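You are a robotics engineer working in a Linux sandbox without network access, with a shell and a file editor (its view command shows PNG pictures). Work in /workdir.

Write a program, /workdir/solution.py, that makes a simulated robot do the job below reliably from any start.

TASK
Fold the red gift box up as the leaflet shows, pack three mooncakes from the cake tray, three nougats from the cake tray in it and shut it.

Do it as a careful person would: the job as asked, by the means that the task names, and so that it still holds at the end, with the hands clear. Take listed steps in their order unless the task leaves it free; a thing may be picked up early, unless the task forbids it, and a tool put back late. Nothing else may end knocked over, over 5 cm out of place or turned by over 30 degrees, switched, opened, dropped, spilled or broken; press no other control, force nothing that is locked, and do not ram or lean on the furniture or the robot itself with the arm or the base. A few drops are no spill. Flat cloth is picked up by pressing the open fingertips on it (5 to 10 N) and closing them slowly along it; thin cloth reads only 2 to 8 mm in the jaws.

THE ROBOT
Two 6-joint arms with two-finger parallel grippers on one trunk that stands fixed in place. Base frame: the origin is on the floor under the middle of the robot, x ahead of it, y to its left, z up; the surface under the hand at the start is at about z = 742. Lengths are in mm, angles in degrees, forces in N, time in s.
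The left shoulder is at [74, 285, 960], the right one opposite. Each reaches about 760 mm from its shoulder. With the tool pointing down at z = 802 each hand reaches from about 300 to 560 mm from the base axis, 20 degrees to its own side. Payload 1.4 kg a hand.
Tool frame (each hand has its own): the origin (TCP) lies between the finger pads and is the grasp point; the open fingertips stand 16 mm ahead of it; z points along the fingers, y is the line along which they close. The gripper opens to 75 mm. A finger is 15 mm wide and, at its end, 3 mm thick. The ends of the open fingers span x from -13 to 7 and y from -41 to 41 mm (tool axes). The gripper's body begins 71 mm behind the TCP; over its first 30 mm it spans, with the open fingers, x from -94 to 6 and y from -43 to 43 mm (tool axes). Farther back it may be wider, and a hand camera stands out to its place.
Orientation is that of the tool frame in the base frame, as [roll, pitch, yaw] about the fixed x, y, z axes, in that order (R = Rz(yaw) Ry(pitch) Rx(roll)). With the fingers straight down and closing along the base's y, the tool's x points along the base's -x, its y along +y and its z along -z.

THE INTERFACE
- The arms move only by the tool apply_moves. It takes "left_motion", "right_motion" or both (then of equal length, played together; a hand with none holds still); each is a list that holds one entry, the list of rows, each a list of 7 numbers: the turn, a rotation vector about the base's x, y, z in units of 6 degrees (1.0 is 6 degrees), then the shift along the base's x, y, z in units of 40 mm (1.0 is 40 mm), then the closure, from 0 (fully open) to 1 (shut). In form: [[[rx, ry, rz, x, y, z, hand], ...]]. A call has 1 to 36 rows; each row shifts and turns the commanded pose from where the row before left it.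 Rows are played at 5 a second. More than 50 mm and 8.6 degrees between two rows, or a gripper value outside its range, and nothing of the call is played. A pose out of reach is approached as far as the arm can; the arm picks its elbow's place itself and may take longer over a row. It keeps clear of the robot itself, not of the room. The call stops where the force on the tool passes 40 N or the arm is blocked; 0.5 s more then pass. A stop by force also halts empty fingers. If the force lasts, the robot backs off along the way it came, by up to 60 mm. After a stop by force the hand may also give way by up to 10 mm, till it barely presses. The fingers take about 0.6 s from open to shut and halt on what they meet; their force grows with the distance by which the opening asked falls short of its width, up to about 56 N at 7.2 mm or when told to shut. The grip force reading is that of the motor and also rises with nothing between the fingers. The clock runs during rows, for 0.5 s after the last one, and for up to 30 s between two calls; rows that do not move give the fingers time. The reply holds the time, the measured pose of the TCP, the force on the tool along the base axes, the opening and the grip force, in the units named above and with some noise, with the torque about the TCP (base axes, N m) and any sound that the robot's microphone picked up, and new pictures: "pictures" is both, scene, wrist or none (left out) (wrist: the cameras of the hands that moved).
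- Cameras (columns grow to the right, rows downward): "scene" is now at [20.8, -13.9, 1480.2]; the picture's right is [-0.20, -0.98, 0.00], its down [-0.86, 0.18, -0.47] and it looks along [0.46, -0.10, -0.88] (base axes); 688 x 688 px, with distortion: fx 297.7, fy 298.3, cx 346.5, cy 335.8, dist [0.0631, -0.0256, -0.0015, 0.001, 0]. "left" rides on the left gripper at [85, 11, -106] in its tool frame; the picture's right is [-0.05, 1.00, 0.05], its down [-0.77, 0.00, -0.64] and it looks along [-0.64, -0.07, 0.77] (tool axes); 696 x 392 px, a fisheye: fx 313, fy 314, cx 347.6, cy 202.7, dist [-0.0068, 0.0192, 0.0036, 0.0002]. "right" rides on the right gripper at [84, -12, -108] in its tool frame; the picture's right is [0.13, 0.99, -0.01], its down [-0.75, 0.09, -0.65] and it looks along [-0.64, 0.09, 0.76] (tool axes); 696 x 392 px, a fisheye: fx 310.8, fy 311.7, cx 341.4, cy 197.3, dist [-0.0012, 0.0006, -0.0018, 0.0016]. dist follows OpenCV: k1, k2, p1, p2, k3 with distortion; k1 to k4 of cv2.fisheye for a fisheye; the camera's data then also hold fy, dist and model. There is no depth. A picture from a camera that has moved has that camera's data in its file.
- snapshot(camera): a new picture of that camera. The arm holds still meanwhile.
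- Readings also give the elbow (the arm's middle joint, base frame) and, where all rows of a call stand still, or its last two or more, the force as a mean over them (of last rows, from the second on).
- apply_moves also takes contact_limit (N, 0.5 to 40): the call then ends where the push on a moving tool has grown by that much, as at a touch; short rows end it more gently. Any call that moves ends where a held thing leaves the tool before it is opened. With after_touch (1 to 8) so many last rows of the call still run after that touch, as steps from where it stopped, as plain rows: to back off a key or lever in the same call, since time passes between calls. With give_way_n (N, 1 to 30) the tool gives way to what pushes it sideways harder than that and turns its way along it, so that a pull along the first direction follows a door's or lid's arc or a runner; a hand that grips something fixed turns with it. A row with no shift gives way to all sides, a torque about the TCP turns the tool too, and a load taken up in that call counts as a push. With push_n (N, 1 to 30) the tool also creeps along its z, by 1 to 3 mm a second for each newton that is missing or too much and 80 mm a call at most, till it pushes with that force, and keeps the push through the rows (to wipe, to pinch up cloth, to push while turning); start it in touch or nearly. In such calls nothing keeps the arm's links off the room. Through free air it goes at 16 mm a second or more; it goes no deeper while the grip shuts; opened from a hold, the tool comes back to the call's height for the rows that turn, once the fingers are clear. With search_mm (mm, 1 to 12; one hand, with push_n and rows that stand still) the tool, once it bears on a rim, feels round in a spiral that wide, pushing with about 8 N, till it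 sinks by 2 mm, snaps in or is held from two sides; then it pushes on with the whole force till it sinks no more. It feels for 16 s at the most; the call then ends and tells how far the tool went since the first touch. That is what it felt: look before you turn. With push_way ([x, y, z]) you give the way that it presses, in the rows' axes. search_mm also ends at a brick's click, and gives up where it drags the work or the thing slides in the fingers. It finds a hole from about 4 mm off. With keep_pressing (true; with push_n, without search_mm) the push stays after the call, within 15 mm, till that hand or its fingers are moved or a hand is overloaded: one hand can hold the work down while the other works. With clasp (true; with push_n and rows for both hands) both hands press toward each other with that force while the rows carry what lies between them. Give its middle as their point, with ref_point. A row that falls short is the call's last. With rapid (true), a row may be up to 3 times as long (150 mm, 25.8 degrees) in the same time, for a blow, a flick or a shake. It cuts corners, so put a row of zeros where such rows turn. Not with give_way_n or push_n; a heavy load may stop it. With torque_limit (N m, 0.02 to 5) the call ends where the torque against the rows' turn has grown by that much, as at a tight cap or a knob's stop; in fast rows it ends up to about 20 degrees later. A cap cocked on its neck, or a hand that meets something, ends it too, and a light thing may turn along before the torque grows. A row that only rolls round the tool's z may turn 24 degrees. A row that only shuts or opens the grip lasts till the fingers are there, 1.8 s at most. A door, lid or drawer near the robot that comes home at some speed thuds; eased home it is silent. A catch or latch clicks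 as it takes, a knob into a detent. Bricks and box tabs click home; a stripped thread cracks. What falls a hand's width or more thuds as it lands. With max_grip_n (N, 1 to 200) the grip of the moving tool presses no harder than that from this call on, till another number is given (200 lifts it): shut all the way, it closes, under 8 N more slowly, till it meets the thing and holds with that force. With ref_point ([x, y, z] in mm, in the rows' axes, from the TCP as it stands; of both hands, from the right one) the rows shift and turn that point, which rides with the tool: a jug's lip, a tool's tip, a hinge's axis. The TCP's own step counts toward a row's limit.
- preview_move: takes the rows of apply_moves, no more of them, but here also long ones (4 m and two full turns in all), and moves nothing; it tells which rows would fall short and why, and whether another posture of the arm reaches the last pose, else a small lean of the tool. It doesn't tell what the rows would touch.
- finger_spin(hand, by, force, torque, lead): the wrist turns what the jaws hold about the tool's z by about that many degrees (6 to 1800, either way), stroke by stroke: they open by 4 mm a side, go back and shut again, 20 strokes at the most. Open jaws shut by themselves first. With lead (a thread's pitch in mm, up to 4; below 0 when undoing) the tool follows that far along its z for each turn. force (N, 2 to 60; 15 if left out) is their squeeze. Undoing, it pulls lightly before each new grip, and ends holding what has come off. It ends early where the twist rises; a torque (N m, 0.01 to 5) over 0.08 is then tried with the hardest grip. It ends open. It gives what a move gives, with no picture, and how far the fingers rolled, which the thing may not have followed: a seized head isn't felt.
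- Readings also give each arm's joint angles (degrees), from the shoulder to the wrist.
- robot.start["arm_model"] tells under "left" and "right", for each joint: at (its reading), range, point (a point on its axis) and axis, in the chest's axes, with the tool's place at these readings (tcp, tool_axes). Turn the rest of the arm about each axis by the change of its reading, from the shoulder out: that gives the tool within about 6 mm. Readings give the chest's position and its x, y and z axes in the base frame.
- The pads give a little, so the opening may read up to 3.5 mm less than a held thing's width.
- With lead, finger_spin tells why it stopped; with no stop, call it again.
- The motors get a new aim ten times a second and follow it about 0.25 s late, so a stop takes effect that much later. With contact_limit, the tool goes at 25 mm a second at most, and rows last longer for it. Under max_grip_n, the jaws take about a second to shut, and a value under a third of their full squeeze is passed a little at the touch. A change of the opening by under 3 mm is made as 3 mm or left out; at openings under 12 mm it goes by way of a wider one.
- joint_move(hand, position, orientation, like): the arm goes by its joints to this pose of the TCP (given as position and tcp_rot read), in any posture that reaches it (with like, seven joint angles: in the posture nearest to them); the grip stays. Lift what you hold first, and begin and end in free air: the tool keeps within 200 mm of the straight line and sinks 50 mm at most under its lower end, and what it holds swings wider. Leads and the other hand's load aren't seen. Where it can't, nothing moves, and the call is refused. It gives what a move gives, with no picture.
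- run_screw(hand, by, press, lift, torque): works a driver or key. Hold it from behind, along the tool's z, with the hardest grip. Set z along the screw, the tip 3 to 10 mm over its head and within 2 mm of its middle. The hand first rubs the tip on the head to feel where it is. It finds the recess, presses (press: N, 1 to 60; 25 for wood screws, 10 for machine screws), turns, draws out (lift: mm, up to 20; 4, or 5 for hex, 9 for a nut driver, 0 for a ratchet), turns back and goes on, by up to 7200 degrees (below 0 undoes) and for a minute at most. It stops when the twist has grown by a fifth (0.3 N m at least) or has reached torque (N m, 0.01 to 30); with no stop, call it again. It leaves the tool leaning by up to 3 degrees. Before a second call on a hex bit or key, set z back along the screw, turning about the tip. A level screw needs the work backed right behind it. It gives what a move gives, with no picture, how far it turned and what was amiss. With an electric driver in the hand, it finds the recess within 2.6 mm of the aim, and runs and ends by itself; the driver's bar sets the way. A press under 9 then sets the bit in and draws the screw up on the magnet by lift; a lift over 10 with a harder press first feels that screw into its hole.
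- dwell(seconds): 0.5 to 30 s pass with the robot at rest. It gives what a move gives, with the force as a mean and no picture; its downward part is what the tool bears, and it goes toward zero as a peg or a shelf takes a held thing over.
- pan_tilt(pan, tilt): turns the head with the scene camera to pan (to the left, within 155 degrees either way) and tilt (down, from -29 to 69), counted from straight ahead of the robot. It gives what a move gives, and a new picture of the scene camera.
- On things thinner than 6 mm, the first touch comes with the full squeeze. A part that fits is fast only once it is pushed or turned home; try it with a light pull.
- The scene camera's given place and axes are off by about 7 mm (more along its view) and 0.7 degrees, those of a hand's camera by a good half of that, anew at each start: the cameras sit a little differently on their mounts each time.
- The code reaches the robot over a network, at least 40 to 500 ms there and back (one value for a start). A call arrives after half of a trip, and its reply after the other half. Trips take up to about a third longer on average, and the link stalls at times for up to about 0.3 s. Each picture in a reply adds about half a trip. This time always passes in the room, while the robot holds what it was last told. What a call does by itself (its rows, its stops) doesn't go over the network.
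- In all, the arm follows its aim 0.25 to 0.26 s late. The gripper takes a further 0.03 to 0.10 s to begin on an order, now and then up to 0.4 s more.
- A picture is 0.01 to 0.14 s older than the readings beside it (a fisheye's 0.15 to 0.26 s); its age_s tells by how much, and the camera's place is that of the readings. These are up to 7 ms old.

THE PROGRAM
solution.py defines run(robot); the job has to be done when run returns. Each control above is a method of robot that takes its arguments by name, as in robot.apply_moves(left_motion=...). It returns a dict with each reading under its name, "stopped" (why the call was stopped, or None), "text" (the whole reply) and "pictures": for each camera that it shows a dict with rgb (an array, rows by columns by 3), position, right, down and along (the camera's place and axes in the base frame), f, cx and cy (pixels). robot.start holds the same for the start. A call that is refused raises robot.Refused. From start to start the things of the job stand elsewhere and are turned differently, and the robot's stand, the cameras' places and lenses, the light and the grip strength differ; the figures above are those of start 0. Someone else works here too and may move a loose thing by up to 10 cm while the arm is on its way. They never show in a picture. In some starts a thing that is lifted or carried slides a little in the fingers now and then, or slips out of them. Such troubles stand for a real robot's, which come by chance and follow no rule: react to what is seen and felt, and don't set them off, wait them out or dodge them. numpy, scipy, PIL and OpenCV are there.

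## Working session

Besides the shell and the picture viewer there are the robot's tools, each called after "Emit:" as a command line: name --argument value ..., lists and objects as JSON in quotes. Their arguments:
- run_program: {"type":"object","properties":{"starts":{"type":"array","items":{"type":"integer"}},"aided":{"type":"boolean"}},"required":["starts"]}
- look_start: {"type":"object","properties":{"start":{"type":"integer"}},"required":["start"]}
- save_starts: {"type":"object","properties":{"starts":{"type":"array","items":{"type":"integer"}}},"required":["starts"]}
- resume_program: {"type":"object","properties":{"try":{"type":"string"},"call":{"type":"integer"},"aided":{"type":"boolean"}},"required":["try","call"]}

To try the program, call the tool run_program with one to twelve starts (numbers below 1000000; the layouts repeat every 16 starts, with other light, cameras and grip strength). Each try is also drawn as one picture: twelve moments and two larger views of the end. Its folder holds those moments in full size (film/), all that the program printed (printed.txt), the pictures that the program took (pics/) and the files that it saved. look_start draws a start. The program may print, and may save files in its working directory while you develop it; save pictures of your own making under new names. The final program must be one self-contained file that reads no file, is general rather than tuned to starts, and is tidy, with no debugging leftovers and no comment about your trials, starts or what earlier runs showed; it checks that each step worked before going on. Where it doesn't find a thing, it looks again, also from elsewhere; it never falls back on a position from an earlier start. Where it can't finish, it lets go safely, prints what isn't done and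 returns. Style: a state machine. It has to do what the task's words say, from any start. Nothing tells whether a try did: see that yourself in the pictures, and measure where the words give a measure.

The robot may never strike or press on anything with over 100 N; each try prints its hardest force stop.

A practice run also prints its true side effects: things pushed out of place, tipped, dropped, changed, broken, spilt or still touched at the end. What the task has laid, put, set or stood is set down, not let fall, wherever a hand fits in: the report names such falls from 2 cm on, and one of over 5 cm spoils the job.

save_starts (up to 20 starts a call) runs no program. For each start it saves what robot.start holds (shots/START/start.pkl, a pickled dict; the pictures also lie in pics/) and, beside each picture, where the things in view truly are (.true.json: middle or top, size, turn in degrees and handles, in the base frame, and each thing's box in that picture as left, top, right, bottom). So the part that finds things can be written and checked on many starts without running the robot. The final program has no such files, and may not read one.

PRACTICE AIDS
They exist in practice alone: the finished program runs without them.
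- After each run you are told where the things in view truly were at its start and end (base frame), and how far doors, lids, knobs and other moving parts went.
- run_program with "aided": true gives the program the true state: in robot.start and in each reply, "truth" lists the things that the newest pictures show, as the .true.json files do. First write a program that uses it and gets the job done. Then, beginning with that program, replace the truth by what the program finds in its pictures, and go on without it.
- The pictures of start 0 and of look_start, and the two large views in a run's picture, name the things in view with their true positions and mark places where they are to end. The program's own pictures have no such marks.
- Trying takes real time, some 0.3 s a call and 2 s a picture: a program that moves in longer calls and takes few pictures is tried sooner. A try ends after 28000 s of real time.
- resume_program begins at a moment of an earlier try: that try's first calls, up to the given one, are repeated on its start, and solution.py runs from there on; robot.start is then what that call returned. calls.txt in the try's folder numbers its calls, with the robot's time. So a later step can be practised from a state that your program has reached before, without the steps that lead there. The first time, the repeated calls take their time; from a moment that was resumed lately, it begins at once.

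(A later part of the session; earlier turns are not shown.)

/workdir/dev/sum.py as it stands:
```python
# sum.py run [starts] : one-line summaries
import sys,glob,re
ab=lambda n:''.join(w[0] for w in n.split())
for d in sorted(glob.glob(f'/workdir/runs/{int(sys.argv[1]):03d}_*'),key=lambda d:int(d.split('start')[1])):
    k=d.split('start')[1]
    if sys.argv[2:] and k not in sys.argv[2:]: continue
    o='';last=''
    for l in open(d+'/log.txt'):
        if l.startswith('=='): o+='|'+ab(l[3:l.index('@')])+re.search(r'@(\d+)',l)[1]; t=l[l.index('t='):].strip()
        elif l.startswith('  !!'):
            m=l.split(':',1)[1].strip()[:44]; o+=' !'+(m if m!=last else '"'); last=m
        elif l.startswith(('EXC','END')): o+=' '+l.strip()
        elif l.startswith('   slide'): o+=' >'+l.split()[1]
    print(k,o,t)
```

```bash
cd /workdir && cat src/g_job.py
```

```text
# ---------------------------------------------------------------- the job

SIDES = [name for name in FOLDS if name.endswith("side")]
EARS = sorted((name for name in FOLDS if name.endswith("ear")), key=lambda name: "front" in name)
LID_PANELS = {"left lid wing": (93, 87), "right lid wing": (93, 87), "lid flap": (83, 76)}  # wanted and least angle at rest
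PER_KIND = 3
CAKE_GRIP = 4
GRIP_HEIGHT = 5


def any_angle(name):
    return [{name: angle} for angle in range(0, 130, 3)]


LATCHED = dict.fromkeys(front(0, 0), 90)
FRONTS = [LATCHED] + [front(wall, knee) for wall in (0, 4, *range(10, 67, 7)) for knee in (*range(0, 50, 5), *range(50, 130, 15))]
LIDS = [{"back wall": wall, "lid": lid} for wall in range(0, 91, 8) for lid in range(0, 91, 6) if lid < wall + 40]


class Job(Worker):
    """The states of the job. Each first checks whether its aim is met, works on it if not, and names the next state."""

    def __init__(self, robot):
        super().__init__(robot)
        self.state = self.interrupted = "find box"
        self.visits = Counter()
        self.home = self.carried = self.source = None

    def find_box(self):
        if self.belief.update([self.overview(self.visits[self.state], (0, 90, 180, 270))]) < 0.5:
            self.belief.loosen(20)
            raise Trouble("the flat box is not in sight")
        self.calibrate()
        return "find tray"

    def find_tray(self):
        view = self.overview(self.visits[self.state])
        self.see_tray(view)
        self.table = find_table(view, np.array([self.supply, self.belief.box[:3, 3]]))
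        self.clutter = find_clutter(view, self.level, np.r_[card_balls(self.belief.poses()), cake_balls(self.cakes)])
        return "clear tray"

    def clear_tray(self):
        place = parking(self.tray, self.cakes, self.server, self.room_for_tray)
        if length(place - self.supply) < 25 or self.visits[self.state] > 3:
            return "raise sides"
        self.see_tray(self.view_from_above(self.supply))
        self.home = self.supply if self.home is None else self.home
        self.drag_tray(place)
        return "clear tray"

    def raise_sides(self):
        names = [name for name in SIDES if self.belief.angles[name] < 68]
        if not names:
            return "tuck ears"
        self.bend(Crease(self.belief.angles, names[0]), 140)
        self.survey(names[0], any_angle(names[0]))
        return "raise sides"

    def tuck_ears(self, target=138):
        names = [name for name in EARS if self.belief.angles[name] < 72]
        if not names:
            return "raise front"
        name = names[0]
        rotation, _ = self.team_up(tucking(self.belief.angles, name, target))
        crease, start = Crease(self.belief.angles, name), self.belief.angles[name]
        self.stroke([on_ear(crease, rotation, start, 9)], 15)
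        for angles in np.linspace(start, target, 15).reshape(3, -1):
            self.stroke([on_ear(crease, rotation, angle) for angle in angles], 12)
        self.belief.expect_fold(name, SET * target + 4)
        self.arms.wait(6)
        self.stroke([raised(on_ear(crease, rotation, target - 25, 1), height) for height in (0, 45)]
                    + [raised(on_side(crease, rotation, 28), height) for height in (35, 0)], 15)
        self.stroke([on_side(crease, rotation, 0)])
        self.stroke([raised(on_side(crease, rotation, 16), height) for height in (0, 35)], 15)
        self.lift(self.holder)
        self.survey(name, any_angle(name))
        return "tuck ears"

    def raise_front(self):
        angles = self.belief.angles
        if angles["front wall"] > 40:
            return "roll front"
        self.bend(Front(angles), 162, rolling({**angles, **front(*ROLL[0][:2])}))
        self.survey("front wall", FRONTS)
        return "raise front"

    def roll_front(self):
        arms, angles = self.arms, self.belief.angles
        wall, knee = angles["front wall"], angles["wall top"] + angles["inner wall"]
        if wall > 80:  # only its tabs keep it upright
            return "crease lid"
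        place, _ = self.team_up(rolling(angles))
        self.stroke([on_front(*place, wall, knee, 62, room=20)], 15)
        for stage in (stage for stage in ROLL if sum(stage[:2]) >= wall + knee):
            self.stroke([on_front(*place, *stage)], 10)
            for _ in range(8):  # the ears slowly give way under the inner wall
                if arms.force(self.actor)[2] > 22:
                    arms.wait(3)
        self.press_tabs(place)
        end = self.at_rest(self.actor)._replace(opening=30)
        self.stroke([end, end, raised(end, 60)], 20, max_grip_n=200)
        self.lift(self.holder)
        for name in [*SIDES, *EARS[2:], *LATCHED]:
            self.belief.expect_fold(name, 89, 2)
        self.survey("front wall", FRONTS)
        return "roll front"

    def press_tabs(self, place):
        """A light pinch keeps the tabs over their slots while the ridge is pressed down until they click."""
        arms = self.arms
        arms.heard = ""
        for grip in (8, 14, 5):
            self.stroke([astride(*place, -12)] * 3, 10, max_grip_n=grip)
            for pitch in range(-22, -41, -1):
                self.stroke([astride(*place, pitch)], 10)
                if arms.force(self.actor)[2] > 27:
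                    arms.wait(2)
                if "click" in arms.heard:
                    return
                if length(arms.force(self.actor)) > 35:
                    break

    def crease_lid(self):
        """The wings and the flap are creased while the table still backs the lid."""
        names = [name for name, (_, least) in LID_PANELS.items() if self.belief.angles[name] < least]
        if not names:
            return "raise back"
        name, angle = names[0], self.belief.angles[names[0]]
        wanted = LID_PANELS[name][0]
        self.bend(Crease(self.belief.angles, name), min((wanted + (wanted - angle) * (angle > 65)) / SET, 172))
        self.survey(name, any_angle(name))
        return "crease lid"

    def raise_back(self):
        angles = self.belief.angles
        if angles["back wall"] > 16:
            return "find cakes"
        grip, _ = self.team_up(hoisting(angles), packing(self.belief.box, self.server), shutting({**angles, "back wall": 27}))
        self.stroke([on_wing(*grip, angles["back wall"], 40)])
        self.move(10, 5, dict(max_grip_n=15), **{self.actor: [on_wing(*grip, angles["back wall"], 0)]})
        for angle in range(10, 71, 15):
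            self.stroke([on_wing(*grip, angle, 0, 1)])
        self.belief.expect_fold("back wall", 27)
        self.arms.wait(6)
        self.stroke([on_wing(*grip, 55, 0, 0.5), on_wing(*grip, 34, 0)])
        end = on_wing(*grip, 34, 40)
        self.move(10, 3, dict(max_grip_n=200), **{self.actor: [end]})
        self.stroke([Goal(shifted(end.pose, (0, -25, 50)))], 20)
        self.lift(self.holder)
        self.survey("back wall", LIDS)
        return "raise back"

    def missing(self):
        return [kind for kind in KINDS if sum(cake.kind == kind for cake in self.packed) < PER_KIND]

    def find_cakes(self):
        self.make_room(packing(self.belief.box, self.server), shutting(self.belief.angles))
        self.see_tray(self.overview(self.visits[self.state]))
        if not any(cake.kind in self.missing() for cake in self.cakes):
            raise Trouble("no more cakes are in sight")
        return "take cake"

    def take_cake(self):
        arms, hand = self.arms, self.server
        if not self.missing():
            return "shut lid"
        feet = [cake.foot for cake in self.cakes if cake.kind in self.missing()]
        if feet:
            self.see_cakes(self.view_from_above(np.mean(feet, 0)))
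        grips = list(cake_grips(self.cakes, self.missing(), self.tray, self.belief.box, hand))
        ways = grips and plan(Work(Ways(grips, hands=[hand])), np.eye(4), self.room_for_hand).ways
        if not ways:
            return "find cakes"
        cake, yaw = ways[hand].choice
        arms.travel(self.level + 90, **{hand: at_cake(cake.foot, yaw, 50, OPEN)})
        seen = fit_cake(self.look(hand), cake, 20)
        if seen.match < 0.5 or abs(wrapped(seen.yaw - yaw, 90)) > 20:
            return "find cakes"
        at = partial(at_cake, seen.foot, yaw + wrapped(seen.yaw - yaw, 90))
        arms.move(15, 1, **{hand: [at(30, seen.size + 15)]})
        height = arms.touch(**{hand: at(3, None)})[hand] + 1.5 + GRIP_HEIGHT
        arms.move(10, 6, dict(max_grip_n=CAKE_GRIP), **{hand: [at(height, None), at(height, None), at(height, 0)]})
        if abs(arms.width(hand) - seen.size) > 7:
            arms.move(10, 3, **{hand: [at(height, seen.size + 15)]})
            raise Trouble("the fingers did not close on the cake")
        self.carried, self.source = seen._replace(size=arms.width(hand) + 1), at(height, 0)
        self.cakes = [known for known in self.cakes if known is not cake]
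        arms.move(12, **{hand: [at(height + 32, 0)]})
        return "place cake"

    def place_cake(self):
        arms, hand, cake = self.arms, self.server, self.carried
        if not arms.carries(hand):
            return "find cakes"
        ahead = np.sign(self.belief.box[0, 0]) * X
        place = cell(cake.kind, (1 - sum(known.kind == cake.kind for known in self.packed)) * (cake.size + 3) * ahead[0])
        over = placed(self.belief.box, at_cake(place, bearing(ahead), 70, 0))
        track = balls_at(np.linspace(arms.tip(hand), over.pose[:3, 3], 12), 75)
        card = card_balls(self.belief.poses())
        beneath = gap((card * (1, 1, 0, 1))[:, None], track * (1, 1, 0, 1)) < 0
        arms.travel(card[beneath, 2].max() + 20, **{hand: over})
        view, = self.glance(hand)
        held = fit_cake(self.belief.place(view), cake._replace(foot=arms.tip(hand) - GRIP_HEIGHT * Z), 12, 0.5)
        if held.match < 0.3 or not arms.carries(hand):
            raise Trouble("the cake has slipped")
        offset = (held.foot - arms.tip(hand)) @ self.belief.box[:3, 0] * X
        self.move(10, 1, **{hand: [at_cake(place - offset - back * ahead, bearing(ahead), GRIP_HEIGHT + height, 0)
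                                   for back, height in ((6, 55), (6, 12), (6, 4), (0, 3), (0, 0.5))]})
        end = self.at_rest(hand)._replace(opening=arms.width(hand) + 8)
        self.move(8, 3, **{hand: [end]})
        self.move(15, **{hand: [raised(end, 70)]})
        seen = fit_cake(self.look(hand), cake._replace(foot=apply(self.belief.box, place)), 20, 0.5)
        foot = apply(np.linalg.inv(self.belief.box), seen.foot)
        if seen.match < 0.35 or length(foot - place) > 14 or abs(foot[0]) + seen.size / 2 > 89:
            return "find cakes"
        self.packed.append(seen._replace(foot=foot, yaw=0))
        return "take cake"

    def shut_lid(self):
        wall, lid = self.belief.angles["back wall"], self.belief.angles["lid"]
        if wall + lid > 173:
            return "clear box"
        place, guide = self.team_up(shutting(self.belief.angles))
        guides = [on_ridge(*guide, *stage) for stage in GUIDE]
        self.stroke([on_lid(*place, wall, lid, *stage) for stage in ((0, 12), (40, 8), (40,))], 15)
        for stage in SWING:
            self.stroke([on_lid(*place, *stage)], 15)
        self.arms.wait(4)
        self.move(6, 1, **{self.holder: [self.at_rest(self.holder), *guides[1:4]]})
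        for stage in TUCK:
            self.move(8, **{self.actor: [on_lid(*place, *stage)]})
        self.move(10, **{self.holder: guides[4:]})
        for stage in (*SEAT, *((*SEAT[-1], 0, down) for down in (2, 5, 10))):
            self.move(8, 3, **{self.actor: [on_lid(*place, *stage)]})
        self.move(10, **{self.actor: [on_lid(*place, *SEAT[-1], room) for room in (1, 30)]})
        self.arms.wait(3)
        for name in LIDS[0]:
            self.belief.expect_fold(name, 88)
        self.belief.find_folds([self.look("scene")], LIDS)
        self.survey("floor", LIDS)
        return "shut lid"

    def clear_box(self):
        """Push the box out of the way by which the tray goes back."""
        if self.home is None:
            return "done"
        self.see_tray(self.overview(self.visits[self.state]))
        lane = np.concatenate([rim_balls(self.tray)[::2] + np.r_[share * (self.home - self.supply), 0]
                               for share in np.linspace(0, 1, 8)])
        card = card_balls(self.belief.poses())
        if gap(card, lane) > 12:
            return "return tray"
        box, options = self.belief.box, []
        for normal, distance in product((X, Y, -X, -Y), range(20, 361, 20)):
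            target = box @ frame(origin=distance * normal)
            moved = card + np.r_[(target - box)[:3, 3], 0]
            if self.fits(box, target) and inset(self.table, moved[:, :3]).min() > -20:
                options += shoves(normal, distance, 0.1 * distance + 5 * max(30 - gap(moved, lane), 0))
        if not options:
            raise Trouble("the box cannot be pushed clear of the tray's place")
        ways = self.choose(Work(Ways(options)), box, self.room._replace(obstacles=self.clutter))
        (hand, way), = ways.items()
        self.hover(ways)
        self.move(15, **{hand: way.goals[:1]})
        self.move(10, 1, **{hand: way.goals[1:]})
        self.belief.expect_box(box @ frame(origin=way.choice), 10)
        self.survey()
        return "clear box"

    def return_tray(self):
        self.see_tray(self.view_from_above(self.supply))
        if length(self.home - self.supply) < 25:
            return "done"
        self.drag_tray(self.home)
        return "return tray"

    def recover(self):
        """After a trouble: let go, look at the box afresh, and take up the state that was interrupted."""
        self.let_go()
        if len(self.belief.mount) == len(HANDS):
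            doubtful = {"raise sides": map(any_angle, SIDES), "tuck ears": map(any_angle, EARS), "raise front": [FRONTS],
                        "roll front": [FRONTS], "crease lid": map(any_angle, LID_PANELS),
                        "raise back": [LIDS], "shut lid": [LIDS]}
            self.survey("floor", *doubtful.get(self.interrupted, []))
        return "place cake" if any(map(self.arms.carries, HANDS)) else self.interrupted

    def step(self):
        """Run the present state once."""
        self.visits[self.state] += 1
        if self.visits[self.state] > STATES[self.state].visits:
            self.state = "stuck"
            return
        if self.state != "recover":
            self.interrupted = self.state
        try:
            self.state = STATES[self.state].act(self)
        except (Trouble, self.robot.Refused) as trouble:
            print(f"{self.state}: {trouble}")
            self.state = "recover"

    def finish(self):
        """Put back a cake that is still carried, take the hands away, and say what is left undone."""
        try:
            for hand in filter(self.arms.carries, HANDS):
                self.arms.travel(self.headroom, **{hand: raised(self.source, 30)})
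                self.arms.move(10, 3, **{hand: [self.source, self.source._replace(opening=self.carried.size + 12)]})
            self.go(max(self.headroom, 900), **AWAY)
        except (Trouble, self.robot.Refused) as trouble:
            print(f"finish: {trouble}")
        if self.state != "done":
            print("Not done:", ", ".join(list(STATES)[list(STATES).index(self.interrupted):-1]))


State = namedtuple("State", "act visits")
STATES = {
    "find box": State(Job.find_box, 4),
    "find tray": State(Job.find_tray, 4),
    "clear tray": State(Job.clear_tray, 5),
    "raise sides": State(Job.raise_sides, 8),
    "tuck ears": State(Job.tuck_ears, 10),
    "raise front": State(Job.raise_front, 6),
    "roll front": State(Job.roll_front, 5),
    "crease lid": State(Job.crease_lid, 10),
    "raise back": State(Job.raise_back, 5),
    "find cakes": State(Job.find_cakes, 9),
    "take cake": State(Job.take_cake, 16),
    "place cake": State(Job.place_cake, 16),
    "shut lid": State(Job.shut_lid, 5),
    "clear box": State(Job.clear_box, 6),
    "return tray": State(Job.return_tray, 6),
    "recover": State(Job.recover, 16),
}


def run(robot):
    job = Job(robot)
    while job.state in STATES:
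        job.step()
    job.finish()
```

```bash
cd /workdir && python dev/sum.py 94 2>&1 | sed 's/.*|rb/|rb/' | cut -c1-900; python dev/sum.py 94 10 | cut -c200-1200
```

```text
|rb520|fc523|tc535|pc541|tc555|pc561|tc576|pc582|tc595|pc601|tc613|pc619|fc622 !the fingers did not close on the cake|tc631|r638 !a hand fell short of its goal|tc641 !"|r645|r652 !"|tc655 !"|r659|r666 !"|tc669 !"|r673|r680 !"|tc683 !"|r687 !stopped in row 1 (left hand): the arm was bl|r691|r698 !a hand fell short of its goal|tc701|r708 !"|tc711|r718 !"|tc721 !"|r725 !"|r729 END stuck !" !take cake, place cake, shut lid, clear box, |e730 t=1576 cpu=144
|rb527|fc530|tc543|pc549|tc562|pc568|tc581|pc587|tc600|pc606|tc616|pc622|fc625|tc638|pc644|fc647|tc658|pc664|fc667|tc671|fc675|tc679|fc683|tc687|fc691|tc695|fc698 !the fingers did not close on the cake|tc707|r714|tc716|fc719|tc721 END stuck !take cake, place cake, shut lid, clear box, |e722 t=1591 cpu=182
|rb627|fc630|tc645|pc651|tc664|pc670|tc684|pc690|fc693 !the fingers did not close on the cake|tc703|r710 !a hand fell short of its goal|tc713 !"|r717 !"|r721|r728 !the fingers did not close on the cake|tc739|r746 !a hand fell short of its goal|tc752|r759 !"|tc764|r771 !"|tc776|r783 !"|tc788|r795 !"|tc800|r807 !"|tc812|r819 !"|tc824|r831 !"|tc836 END stuck !take cake, place cake, shut lid, clear box, |e837 t=1837 cpu=255
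10 |fb27|ft30|ct49 >(400,0,-9) !the fingertip slipped off the card's edge|rs72|r79|rs100 !"|rs113|r120|rs142|te162|te182|te203|te223|rf246|rf269|rf293|rf317|rf368 >(360,-120,-10) !"|cl391|r398|cl419 >(340,-30,-10) !"|cl443|r451 !"|cl464|r472 !"|cl484|r492 !"|cl505|r513 !"|cl524|r532 !"|cl546|r554 !"|cl567|r575|cl597 END stuck !crease lid, raise back, find cakes, take cak|e598 t=1269 cpu=129
|rb592|fc595|tc607|pc613|tc625|pc631|tc643|pc649|tc660|pc666|tc679|pc685|fc688|tc702|pc708 !no more cakes are in sight|fc711|r718 !"|fc721|r728|fc731|tc733 !"|fc736|r743 !"|fc746|r753 !"|fc756|r763 !"|fc766|r773 END stuck !find cakes, take cake, place cake, shut lid,|e774 t=1638 cpu=196
|rb534|fc537|tc549|pc555|tc567|pc573|fc576|tc580|fc583|tc596 !a hand fell short of its goal|pc597 !"|r601 !"|r605 !"|r609 !"|r613 !"|r617 !"|r621 !"|r625 !"|r629 !"|r633 !"|r637 !"|r641 !"|r645 END stuck !" !place cake, shut lid, clear box, return tray|e646 t=1438 cpu=198
>(340,-30,-10) !"|cl443|r451 !"|cl464|r472 !"|cl484|r492 !"|cl505|r513 !"|cl524|r532 !"|cl546|r554 !"|cl567|r575|cl597 END stuck !crease lid, raise back, find cakes, take cak|e598 t=1269 cpu=129
```

```bash
cd /workdir && cat src/f_worker.py
```

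```text
# ---------------------------------------------------------------- working at the table

AWAY = {hand: frame(attitude(75 * side, 15), (130, 620 * side, 1000)) for hand, side in HANDS.items()}
WORKPLACE = np.array([405, 0])  # where both hands reach best


class Worker:
    """Keeps track of what is on the table, moves it about, and teams the hands up on the box."""

    def __init__(self, robot):
        self.robot, self.belief = robot, Belief()
        self.arms = Arms(robot, self.belief)
        self.table = self.tray = self.actor = self.holder = self.hold = None
        self.clutter, self.cakes, self.packed = NOTHING, [], []
        self.chosen, self.failures = [], []  # the poses at which the latest work began, and those at which work went wrong

    @property
    def level(self):
        return self.belief.box[2, 3] - CARD / 2

    @property
    def headroom(self):
        return self.level + standing(self.belief.angles)[:, 2].max(initial=40) + 25

    @property
    def room(self):
        return Room(self.table, np.r_[self.clutter, rim_balls(self.tray, 18), cake_balls(self.cakes)], self.failures)

    @property
    def room_for_tray(self):
        return Room(self.table, np.r_[self.clutter, card_balls(self.belief.poses())], self.failures)

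    @property
    def room_for_hand(self):
        card = card_balls(self.belief.poses())
        return Room(self.table, np.r_[self.clutter, card[card[:, 2] > self.level + 10]], self.failures)

    @property
    def supply(self):
        """Where the tray is expected."""
        return self.tray.pose[:3, 3] if self.tray else np.median([cake.foot for cake in self.cakes], 0)

    @property
    def server(self):
        """The hand on the tray's side of the box."""
        return "left" if self.tray.pose[1, 3] > self.belief.box[1, 3] else "right"

    def go(self, height, **poses):
        """Take hands over a height to these poses; they open unless they carry a cake."""
        self.arms.travel(height, **{hand: Goal(within_reach(hand, pose), 0 if self.arms.carries(hand) else OPEN)
                                    for hand, pose in poses.items()})

    def look(self, camera):
        return self.belief.place(self.arms.view(camera))

    def overview(self, attempt, turns=(0,)):
        """A picture of the whole table; each attempt turns the head another way."""
        self.go(max(self.headroom, 900), **AWAY)
        self.robot.pan_tilt(pan=(20, 0, -20)[attempt % 3], tilt=62)
        return self.locate(turns)

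    def locate(self, turns=(0,)):
        """A picture of the scene, by which the box is found again if it has gone elsewhere."""
        view, box = self.look("scene"), self.belief.box
        pose = view.find_card(self.belief.angles, box, turns)
        if pose is not box:
            self.belief.expect_box(pose, 15)
        return view

    def calibrate(self):
        """Learn the errors of the arms from looks at the flat box in different postures."""
        for hand in HANDS:
            foot = np.r_[FOOT[hand][:2], self.level]
            for reach, spin, height in ((380, 0, 190), (480, -70, 110), (480, 70, 110), (500, 0, 70)):
                line = np.maximum(self.belief.box[:3, 3] - foot, (380, -999, 0))
                place = foot + min(length(line), reach) * unit(line) - 60 * heading(bearing(line) + spin) + height * Z
                self.go(0, **{**AWAY, hand: frame(attitude(bearing(line) + spin), place)})
                view = self.arms.view(hand)
                if hand in self.belief.mount or self.belief.find_mount(view):
                    self.belief.update([view, self.locate()])
            if hand not in self.belief.mount:
                raise Trouble("a hand's camera does not show its fingertips")

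    def survey(self, name="floor", *choices):
        """Look where the box is, from beside one of its panels, and which of each choice of states it is in."""
        belief = self.belief
        x, y, _ = apply(belief.poses()[name], PANELS[name].corners.mean(0))
        x, z = max(x - 90, 290), max(self.level + 160, self.headroom)
        self.go(self.headroom, **{hand: frame(attitude(-25 * side, 10), (x, side * np.clip(side * y + 160, -60, 520), z))
                                  for hand, side in HANDS.items()})
        views = [self.locate(), *map(self.look, HANDS)]
        belief.loosen(5)
        doubt = belief.covariance
        for states in choices:
            belief.update(views)
            belief.covariance = doubt
            belief.find_folds(views, states)
        if belief.update(views) < 0.7:
            belief.loosen(20)
            raise Trouble("the box does not look as expected")

    def glance(self, *hands):
        """Check with the hands' cameras that the box is where it was, and learn how the hands stand to it."""
        views, belief = list(map(self.look, hands)), self.belief
        before = belief.mean.copy(), belief.covariance.copy()
        belief.loosen(2)
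        if belief.update(views) < 0.5:
            belief.mean, belief.covariance = before
            raise Trouble("the box is not where it was")
        return views

    def see_cakes(self, view):
        """Note the loose cakes that a picture shows; those that it cannot show are taken to be where they were."""
        packed = [apply(self.belief.box, cake.foot) for cake in self.packed]
        hidden = [cake for cake in self.cakes if sample(view.clear, view.project(cake_balls([cake])[:, :3])).mean() < 0.8]
        self.cakes = []
        for cake in find_cakes(view, self.level + TRAY_FLOOR) + hidden:
            if all(length(cake.foot - foot) > 36 for foot in packed + [known.foot for known in self.cakes]):
                self.cakes.append(cake)
        self.cakes = [cake for cake in self.cakes if length(cake.foot - [self.supply, self.belief.box[:3, 3]]).min() < 240]

    def see_tray(self, view):
        """Find the tray and its cakes in a picture, where it is expected or else farther off."""
        self.see_cakes(view)
        if not self.tray and not self.cakes:
            raise Trouble("no cakes are in sight")
        cakes = [cake for cake in self.cakes if length(cake.foot - self.belief.box[:3, 3]) > 110]
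        near, far = (fit_tray(view, np.r_[self.supply[:2], self.level], cakes, spread) for spread in (40, 120))
        tray = far if far.match > near.match + 0.05 else near
        if tray.match < 0.15:
            raise Trouble("the tray is not in sight")
        self.tray = tray

    def view_from_above(self, point):
        hand = self.server
        aim = azimuth(hand, point)
        self.go(self.headroom, **{hand: frame(attitude(aim), np.r_[point[:2], self.level + 150] - 100 * heading(aim))})
        return self.look(hand)

    def move(self, step, settle=0, options=(), **paths):
        """Move hands through goals of the box frame."""
        self.arms.move(step, settle, options, **{hand: [placed(self.belief.box, goal) for goal in goals]
                                                 for hand, goals in paths.items()})

    def touch(self, **goals):
        return self.arms.touch(**{hand: placed(self.belief.box, goal) for hand, goal in goals.items()})

    def at_rest(self, hand):
        """The goal, in the box frame, at which a hand stays where it is without pushing."""
        return Goal(np.linalg.inv(self.belief.box) @ self.arms.pose(hand))

    def lift(self, *hands):
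        self.move(10, **{hand: [raised(self.at_rest(hand), height) for height in (0, 20)] for hand in hands})

    def choose(self, work, origin, room):
        ways = plan(work, origin, room).ways
        if not ways:
            raise Trouble("the hands have no room for this")
        self.chosen = [origin @ way.goals[0].pose for way in ways.values()]
        return ways

    def hover(self, ways):
        """Bring the hands over their first goals for a last look; a hand that has none goes out of the way."""
        goals = {hand: Goal(pose, OPEN) for hand, pose in AWAY.items()}
        for hand, (_, _, (goal, *_)) in ways.items():
            goals[hand] = placed(self.belief.box, raised(Goal(goal.pose, goal.opening), max(70 - goal.pose[2, 3], 15)))
        self.arms.travel(self.headroom, **goals)
        self.glance(*ways)

    def fits(self, start, end):
        """Whether the box has room to slide straight from one pose to another, and stands safely there."""
        card = apply(blend(start, end, np.linspace(0, 1, 6)), card_balls(panel_poses(np.eye(4), self.belief.angles))[:, :3])
        shadow = balls_at(card * (1, 1, 0) + self.level * Z, np.maximum(card[..., 2] - self.level - 45, 16))  # wider if tall
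        gaps = np.array([gap(balls_at(card, CARD), self.clutter), gap(shadow, rim_balls(self.tray))])
        return all(gaps.min(1) > np.minimum(gaps[:, 0] - 2, 8)) and inset(self.table, apply(end, [(0, 0, 0), (0, 150, 0)])).min() > 70

    def sliding(self, start, end):
        return sliding(self.belief.angles, np.linalg.inv(start) @ end, cake_balls(self.packed))

    def can_slide(self, start, end):
        return np.allclose(start, end) or self.fits(start, end) and plan(self.sliding(start, end), start, self.room).ways

    def better_place(self, works):
        """A pose that suits these pieces of work so much better that the box is worth sliding there, if there is one."""
        box, room = self.belief.box, self.room
        yaw = bearing(box[:, 0])
        turns = {0, *(spin for spin in np.array([-15, 0, 15]) - wrapped(yaw, 180) if abs(spin) > 6)}
        targets = [(0, box)]
        for x, y, spin in product(range(320, 500, 20), range(-150, 271, 30), turns):
            target = frame(turn(Z, yaw + spin), (x, y, box[2, 3]))
            effort = 20 + 0.08 * length(apply(target, (0, 30, 0))[:2] - WORKPLACE) + 15 * bool(spin) + 0.2 * abs(spin)
            targets.append((effort, target))
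        best, choice = 300, box
        for cost, target in sorted(targets, key=lambda option: option[0]):
            for work, most in zip(works, (999, 80, 80)):  # what comes later can be done elsewhere
                cost += plan(work, target, room, min(best - cost, most)).cost if cost < best - 1 else 0
            for halt in (target, frame(box[:3, :3], target[:3, 3])):  # it may only be possible to turn it once it is there
                if cost < best - 3 and self.can_slide(box, halt) and self.can_slide(halt, target):
                    best, choice = cost, halt
                cost += 15
        return None if choice is box else choice

    def slide(self, target):
        ways = self.choose(self.sliding(self.belief.box, target), self.belief.box, self.room)
        self.hover(ways)
        paths, heights = {}, self.touch(**{hand: way.goals[0] for hand, way in ways.items()})
        for hand, way in ways.items():
            pull = 3 * unit(way.goals[-1].pose[:3, 3] - way.goals[0].pose[:3, 3])
            paths[hand] = [raised(goal, heights[hand])._replace(force=goal.force + pull * (number > 0))
                           for number, goal in enumerate(way.goals)]
        self.move(12, **paths)
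        lags = {hand: (path[-1].pose - self.at_rest(hand).pose)[:3, 3] * (1, 1, 0) for hand, path in paths.items()}
        self.move(12, **{hand: [path[-1]._replace(pose=shifted(path[-1].pose, lags[hand]))] for hand, path in paths.items()})
        self.lift(*ways)
        self.belief.expect_box(target, 10)
        self.survey()

    def make_room(self, *works):
        """Slide the box until it stands well for these pieces of work."""
        for _ in range(3):
            target = self.better_place(works)
            if target is None:
                break
            self.slide(target)

    def team_up(self, work, *later):
        """Hold the box down with one hand and bring the other over the start of its stroke; tell what they chose."""
        self.make_room(work, *later)
        ways = self.choose(work, self.belief.box, self.room)
        self.hover(ways)
        self.actor, self.holder = ways
        press = ways[self.holder].goals[0]
        self.hold = raised(press, self.touch(**{self.holder: press})[self.holder])
        self.move(5, **{self.holder: [self.hold]})
        return [way.choice for way in ways.values()]

    def stroke(self, goals, step=8, **options):
        """Move the working hand while the holding hand takes up its push."""
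        braces = [self.hold._replace(force=self.hold.force - goal.force * (0.55, 0.55, 0)) for goal in goals]
        try:
            self.move(step, 0, options, **{self.actor: goals, self.holder: braces})
        except Trouble as trouble:
            if "held thing" not in str(trouble):  # card that gives way between the fingers is reported so
                raise

    def prise(self, crease, hook):
        """Press a pad against the cut edge of a flat panel, and lift that by friction until it stays ajar."""
        height = self.touch(**{self.actor: beside_panel(crease, hook)})[self.actor]
        goals = [raised(prising(crease, hook, angle), height) for angle in np.r_[0, 0, 0, 0:6:1.5, 7:22:3.5, 26:crease.AJAR + 1:6]]
        self.stroke(goals, 45)
        if (goals[-1].pose - self.at_rest(self.actor).pose)[:3, 3] @ crease.flat > 32:
            raise Trouble("the fingertip slipped off the card's edge")
        self.stroke([on_panel(crease, hook, crease.AJAR - 6, 0, 0), beside_panel(crease, hook, 14, 25)], 20)

    def bend(self, crease, target, *later):
        """Bend a panel up from the table to an angle, and keep it there for its crease to set."""
        hook, _ = self.team_up(creasing(self.belief.angles, crease, target), *later)
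        start = sum(self.belief.angles[name] for name in crease.state(0))
        if start < 16:
            self.prise(crease, hook)
            start = 10
        self.stroke([beside_panel(crease, hook, 10, start, 8)], 10)
        goals = [on_panel(crease, hook, angle, 9) for angle in np.linspace(start + 2, target, 13)]
        self.stroke(goals, 12)
        for name, angle in crease.state(target).items():
            self.belief.expect_fold(name, SET * angle)
        self.arms.wait(8)
        back = [on_panel(crease, hook, angle, 9, 0) for angle in np.linspace(target - 10, SET * target - 10, 6)]
        self.stroke(back + [raised(back[-1], 25)], 12)
        self.lift(self.holder)

    def drag_tray(self, place):
        """Pinch the tray's rim and draw it over the table to a place."""
        arms, hand, tray = self.arms, self.server, self.tray
        shift = (place - tray.pose[:3, 3]) * (1, 1, 0)
        ways = self.choose(Work(Ways(rim_grips(tray, shift), cake_balls(self.cakes), [hand])), np.eye(4), self.room_for_hand)
        self.go(self.headroom, **{hand: raised(ways[hand].goals[0], 90).pose})
        self.see_tray(self.look(hand))
        if length(self.tray.pose[:3, 3] - tray.pose[:3, 3]) > 25:
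            raise Trouble("the tray is not where it was")
        grip = on_rim(self.tray, *ways[hand].choice)
        arms.move(25, 1, **{hand: [raised(grip, 30)]})
        pose = raised(grip, arms.touch(**{hand: grip})[hand] + 1.5).pose
        arms.move(10, 5, dict(max_grip_n=25), **{hand: [Goal(pose), Goal(pose, 0)]})
        arms.move(12, 2, **{hand: [Goal(shifted(pose, share * shift + 2 * Z), 0, 1.5 * unit(shift)) for share in np.linspace(0, 1, 6)]})
        end = arms.pose(hand)
        arms.move(10, 3, dict(max_grip_n=200), **{hand: [Goal(end), Goal(end, 22)]})
        self.lift(hand)
        shift, before = (end - pose)[:3, 3] * (1, 1, 0), (self.tray, self.cakes)
        self.tray = self.tray._replace(pose=shifted(self.tray.pose, shift))
        self.cakes = [cake._replace(foot=cake.foot + shift) for cake in self.cakes]
        try:
            self.see_tray(self.view_from_above(self.supply))
        except Trouble:  # it has not come along
            self.tray, self.cakes = before
            raise

    def let_go(self):
        """Ease off, open the fingers a little unless they carry a cake, and lift them away from the robot."""
        arms = self.arms
        for shift in ((0, 0, 0), (0, 0, 15), (12, 0, 15)):
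            goals = {hand: [Goal(shifted(arms.pose(hand), shift), max(arms.opening[hand], 22))]
                     for hand in HANDS if not arms.carries(hand)}
            with suppress(Trouble):
                arms.move(12, 1, dict(max_grip_n=200), **goals)
```

```bash
cd /workdir && cat src/e_ways.py
```

```text
# ---------------------------------------------------------------- what the hands do, in the box frame

HOLD, PRISE, DRAG = 20, 12, 12
SET = 0.595  # the share of a bend that a crease keeps
FLOOR_SPOTS = list(product(range(-76, 77, 38), range(-62, 63, 31)))
LID_SPOTS = list(product(range(-76, 77, 38), range(152, 250, 24)))
LEANS = [(0, np.eye(3))] + [(lean, turn(heading(toward), lean)) for lean in (14, 26) for toward in range(0, 360, 45)]
ROWS = {"mooncake": 38, "nougat": -27}
ELBOW_ROOM = 225  # what folding needs to either side of the robot's middle
Hook = namedtuple("Hook", "along side pitch lean opening")

# Stages of rolling the front: the angles of the front wall and of the knee above it, the opening, the push inward and down.
ROLL = ((54, 32, 62), (72, 45, 62, 3, 1), (82, 56, 62, 3, 2), (90, 66, 62, 2.5, 3), (91, 80, 62, 1, 4), (90, 90, 62, 0, 5),
        (90, 104, 60, 0, 5), (90, 112, 56, 0, 5), (90, 120, 48, 0, 5), (90, 128, 40, 0, 5), (90, 136, 35, 0, 5),
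        (90, 146, 30, 0, 4), (90, 158, 23, 0, 2), (90, 170, 16, 0, 1))
# Stages of shutting: the angles of the back wall and of the lid, and how far from its end the lid is pushed.
SWING = ((55, 8, 42), (72, 12, 42), (88, 14, 40), (90, 28, 36), (90, 42, 34), (90, 56, 33))
TUCK = ((90, 64, 32), (90, 70, 31), (90, 76, 30), (90, 81, 29))
SEAT = ((90, 86, 28), (90, 90, 27))
# The way (y, z, load) of the fingers that hold the front wall down and then guide the lid's flap in behind it.
GUIDE = ((-81, 55.5, 12), (-81, 60), (-70, 58), (-72, 49), (-78, 60), (-100, 100))


def presses(spots, obstacles, load=HOLD, motions=(np.eye(4),)):
    """The ways to press shut fingertips on one of these spots of the card, and to take it through motions."""
    stances = [(lean, frame(tilt @ attitude(yaw))) for lean, tilt in LEANS for yaw in range(0, 360, 45)]
    tracks = [(spot, motions @ frame(origin=(*spot, CARD / 2))) for spot in spots]
    return Ways((Way(0.3 * lean, spot, [Goal(pose, 0, -load * Z) for pose in track @ stance])
                 for spot, track in tracks for lean, stance in stances), obstacles)


def holds(spots, angles, *states):
    """The ways to hold the card down while its creases pass through these states."""
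    return presses(spots, np.unique(np.concatenate([standing({**angles, **state}) for state in ({}, *states)]), axis=0))


def sliding(angles, motion, contents):
    """Dragging the card over the table: with one fingertip, or with two far apart to turn it."""
    drags = partial(presses, obstacles=np.r_[standing(angles), contents], load=DRAG,
                    motions=blend(np.eye(4), motion, np.linspace(0, 1, 4)))
    if abs(bearing(motion[:, 0])) < 1:
        return Work(drags([(0, 66)] if angles["back wall"] > 10 else [(0, 66), (0, 105)]))
    return Work(drags(list(product((-60, 0, 60), (190, 250)))), drags(list(product((-50, 0, 50), (-55, 0)))))


def on_panel(crease, hook, angle, overlap=0.0, effort=1.0):
    """The goal of open fingers whose outer pad raises a panel by its cut edge, and then pushes it over."""
    lean = np.interp(angle, (40, 70, 90, 135), (hook.lean, 0, 0, 18))
    opening = np.interp(angle, (45, 100), (hook.opening, 25))
    edge = crease.edge(angle) + hook.along * crease.axis - CARD / 2 * crease.onward(angle)
    point = edge - overlap * crease.radial(max(angle, 90 - lean)) + opening / 2 * crease.onward(90 - lean)
    force = crease.push(angle, crease.depth - 8) - np.interp(angle, (15, 35, 65), (6, 4, 0)) * crease.radial(angle)
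    rotation = turn(crease.axis, -lean) @ attitude(bearing(crease.axis * hook.side), hook.pitch)
    return Goal(frame(rotation, point), opening, effort * force)


def prising(crease, hook, angle):
    """The goal of a pad that presses on a cut edge hard enough to lift it by friction."""
    thrust, down = np.interp(angle, (2, 12, 36, 64), (7, PRISE, PRISE, 3)), np.interp(angle, (0, 2), (3, 0))
    force = crease.push(angle, crease.depth) - thrust * crease.radial(angle) - down * Z
    return on_panel(crease, hook, angle)._replace(force=force)


def beside_panel(crease, hook, room=5.0, angle=0.0, overlap=0.0):
    goal = on_panel(crease, hook, angle, overlap, 0)
    return goal._replace(pose=shifted(goal.pose, room * crease.flat))


def creasing(angles, crease, target):
    """Bending a panel whose crease lies on the table."""
    ways = []
    for along, side, pitch, jaws in product(crease.places, (1, -1), (-10, 0, 12), ((10, 40), (6, 72))):
        hook = Hook(along, side, pitch, *jaws)
        goals = [beside_panel(crease, hook), prising(crease, hook, 40)]
        goals += [on_panel(crease, hook, angle, 9) for angle in np.linspace(55, target, 3)]
        ways.append(Way(0.1 * abs(along) + hook.lean + 0.8 * abs(pitch), hook, goals))
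    spots = LID_SPOTS if carried_by("lid", crease.name) else FLOOR_SPOTS
    return Work(Ways(ways), holds(spots, angles, crease.state(90), crease.state(target)))


def peg(rotation, point, force):
    """The goal of shut fingers whose flanks push at a point."""
    return Goal(frame(rotation, point) @ frame(origin=(5, 0, 16)), 0, force)


def on_ear(crease, rotation, angle, room=0):
    """The goal of shut fingers that turn an ear in; they first push on its end, which does not tip the side over."""
    radius, behind, thrust = (np.interp(angle, (0, 20, 45, 90, 135), table)
                              for table in ((65, 64, 60, 42, 42), (0, 2, 6, 7, 11), (2, 4, 2.5, 0, 0)))
    point = (crease.middle + 14 * crease.axis * np.sign(crease.axis[2]) + radius * crease.radial(angle)
             - behind * crease.onward(angle) + room * crease.flat)
    return peg(rotation, point, (crease.push(angle, radius) - thrust * crease.radial(angle)) * (room == 0))


def on_side(ear, rotation, room):
    """The goal of shut fingers that push the side with this ear upright."""
    signs = np.sign(ear.middle)
    return peg(rotation, signs * (113 + room, 62, 50), -2 * signs * X * (room == 0))


def tucking(angles, name, target):
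    """Turning an ear in and righting its side."""
    crease, ways = Crease(angles, name), []
    for (lean, tilt), slant in product(LEANS, (60, 85, 240, 265)):
        rotation = tilt @ attitude(bearing(crease.radial(slant)))
        goals = [on_ear(crease, rotation, angles[name], 9), *(on_ear(crease, rotation, angle) for angle in (20, 70, target)),
                 on_side(crease, rotation, 28)]
        ways.append(Way(0.5 * lean + 40 * max(rotation[2, 0], 0), rotation, goals))
    return Work(Ways(ways), holds(FLOOR_SPOTS, angles, {name: 90}, {name: target}))


def on_front(crease, along, side, wall, knee, opening, inward=0.0, down=0.0, lean=0, room=0):
    """The goal of fingers that roll the front up: the inner one pushes the inner wall over, the outer one backs the wall."""
    angle = wall + knee
    point = crease.edge(angle, wall) + along * crease.axis - 14 * crease.radial(max(angle, 90)) - CARD / 2 * crease.onward(angle)
    point += (np.interp(angle, (90, 170, 200), (5, 3, 0)) + opening / 2 + room) * crease.flat
    rotation = turn(crease.axis, -lean) @ attitude(bearing(side * crease.axis))
    return Goal(frame(rotation, point), opening, -inward * crease.flat - down * Z)


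def astride(crease, along, side, pitch):
    """The goal of fingers that pinch the rolled front; as they pitch back, the hand itself comes down on the ridge."""
    point = crease.middle + along * crease.axis + np.interp(pitch, (-40, -24), (-7, 25)) * Z - 3.4 * crease.flat
    return Goal(frame(attitude(bearing(side * crease.axis), pitch), point), 0)


def rolling(angles):
    """Rolling the inner wall over the ears and pressing its tabs home."""
    crease, ways = Front(angles), []
    start = angles["front wall"], angles["wall top"] + angles["inner wall"], 62
    for offset, side in product((55, 75), (1, -1)):
        place = crease, -offset * side, side
        goals = [on_front(*place, *start, room=20), *(on_front(*place, *stage) for stage in ROLL[1::4]), astride(*place, -27)]
        ways.append(Way(0.2 * offset, place, goals))
    return Work(Ways(ways), holds(FLOOR_SPOTS, angles, {"front wall": 90, "wall top": 20, "inner wall": 70}))


def on_wing(sign, roll, angle, opening, effort=0):
    """The goal of fingers that pinch a wing of the lid to bend the back wall up."""
    wall = about(PANELS["back wall"].hinge, X, angle)
    rotation = turn(X, angle / 6) @ attitude(-90, 0, roll)
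    return Goal(frame(rotation, apply(wall, (93 * sign, 200, 22))), opening, effort * wall[:3, :3] @ (0, 1, 2.5))


def hoisting(angles):
    """Raising the back wall with the lid on it."""
    stages = (angles["back wall"], 40), (40, 0, 1), (70, 0, 1)
    ways = (Way(0.5 * abs(grip[1]), grip, [on_wing(*grip, *stage) for stage in stages]) for grip in product((1, -1), (-10, 0, 10)))
    return Work(Ways(ways), holds(FLOOR_SPOTS, angles, {"back wall": 70}))


def on_lid(crease, along, spin, wall, lid, overlap, room=0, down=0):
    """The goal of shut fingers that push the lid over from behind."""
    angle = wall + lid
    end, slope = crease.middle + along * crease.axis + 53.3 * crease.radial(wall) + 163 * crease.radial(angle), max(angle, 64)
    lean, pitch = (np.interp(angle, (70, 180), ends) for ends in ((40, 28), (18, 0)))
    rotation = turn(crease.axis, -lean) @ attitude(bearing(crease.flat) + spin, pitch)
    push = 1.5 * crease.onward(angle) + np.interp(angle, (60, 70, 120, 140), (0, 0.4, 0.4, 0)) * crease.radial(angle)
    point = end - overlap * crease.radial(slope) - (4.5 + room) * crease.onward(slope)
    return Goal(frame(rotation, point), 0, push * (room == 0) - down * Z)


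def on_ridge(along, yaw, pitch, y, z, load=0):
    return Goal(frame(turn(X, 26) @ attitude(yaw, pitch), (along, y, z)), 0, -load * Z)


def shutting(angles):
    """Swinging the lid over while the other hand holds the front wall and guides the flap."""
    crease, start = Crease(angles, "back wall"), (angles["back wall"], angles["lid"], 0, 12)
    strokes = (Way(0.1 * abs(place[1]), place, [on_lid(*place, *stage) for stage in (start, TUCK[-1], *SWING[::2])])
               for place in product([crease], (-25, 0, 25), (-90, 90)))
    guides = (Way(0.1 * abs(place[0]) + 0.8 * abs(place[2]), place, [on_ridge(*place, *stage) for stage in GUIDE])
              for place in product((-40, 0, 40), (0, 180), (-12, 0, 12)))
    return Work(Ways(strokes), Ways(guides), spacing=2)


def at_cake(foot, yaw, height, opening):
    """Pitched like this, the slanted edges of the fingers stay clear of other cakes and of the walls."""
    return Goal(frame(attitude(yaw, 18), foot + height * Z), opening)


def cell(kind, x):
    return np.array([x, ROWS[kind], CARD / 2])


def packing(box, hand):
    """Reaching all the places of the cakes."""
    goals = [at_cake(cell(kind, x), 180 * (box[0, 0] < 0), 70, 0) for kind in KINDS for x in (-55, 55)]
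    return Work(Ways([Way(0, None, goals + [raised(goal, -62) for goal in goals])], hands=[hand]))


def shoves(normal, distance, cost):
    """The ways to push the shut box along one of its axes with both open fingertips, and to draw them back."""
    wall = -(abs(normal) @ (103, 88, 0) + 4) * normal + 22 * Z
    return [Way(cost, distance * normal, [Goal(frame(attitude(bearing(normal) + yaw, pitch), wall + ahead * normal), 72, push * normal)
                                          for ahead, push in ((-14, 0), (distance / 2, 1), (distance, 1), (distance - 14, 0))])
            for yaw, pitch in ((0, 42), (180, -8))]


# ---------------------------------------------------------------- what a hand does at the tray

def on_rim(tray, number, yaw, pitch):
    point = RIM_PLACE[number] * tray.size - 3 * RIM_NORMAL[number] + (TRAY_FLOOR + 1) * Z
    return Goal(tray.pose @ frame(attitude(bearing(RIM_NORMAL[number]) + yaw, pitch), point), 34)


def rim_grips(tray, shift):
    """The ways to move the tray by its rim; it swings least when drawn in line with its middle."""
    for grip in product(range(len(RIM_PLACE)), (90, -90), (0, 15, 30)):
        start = on_rim(tray, *grip)
        lever = start.pose[:3, 3] - tray.pose[:3, 3]
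        cost = 0.3 * abs(np.cross(lever, unit(shift))[2]) + 10 * (lever @ shift < 0) + 0.3 * grip[2]
        yield Way(cost, grip, [start._replace(pose=shifted(start.pose, share * shift)) for share in (0, 0.5, 1)])


def parking(tray, cakes, hand, room):
    """The nearest place for the tray that leaves room for folding and keeps its cakes within reach."""
    middle, rim = tray.pose[:3, 3], rim_balls(tray)[::2]
    shifts = np.array(list(product(range(-200, 161, 10), range(0, 361, 10), [0]))) * (1, HANDS[hand], 1)
    points = rim[:, :3] + shifts[:, None]
    costs = (0.3 * length(shifts) + np.maximum(ELBOW_ROOM - (HANDS[hand] * points[..., 1]).min(1), 0)
             + np.maximum(abs(length((middle + shifts - FOOT[hand])[:, :2]) - 380) - 50, 0))
    footing = np.minimum(inset(room.table, points).min(1) + 50, inset(room.table, cake_balls(cakes)[:, :3] + shifts[:, None]).min(1, initial=99))
    for number in np.argsort(costs):
        gaps = gap(balls_at(rim[:, :3] + np.linspace(0, shifts[number], 8)[:, None], 5), room.obstacles)
        if gaps.min() > min(gaps[0] - 4, 10) and footing[number] > 0:
            return middle + shifts[number]
    return middle


def cake_grips(cakes, kinds, tray, box, hand):
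    """The ways to take a cake of these kinds, the cheaper the more room the fingers have; one astray in the box comes first."""
    for cake in (cake for cake in cakes if cake.kind in kinds):
        around = np.r_[rim_balls(tray), cake_balls([known for known in cakes if known is not cake])]
        for yaw in cake.yaw + np.arange(0, 360, 90):
            goals = [at_cake(cake.foot, yaw, height, cake.size + 15) for height in (2, 50)]
            room = gap(hand_balls(*goals[0][:2])[:2], around)
            cost = 2 * max(15 - room, 0) + 0.05 * abs(wrapped(yaw - azimuth(hand, cake.foot)))
            yield Way(cost + 100 * (length(cake.foot - box[:3, 3]) > 110), (cake, yaw), goals)
```

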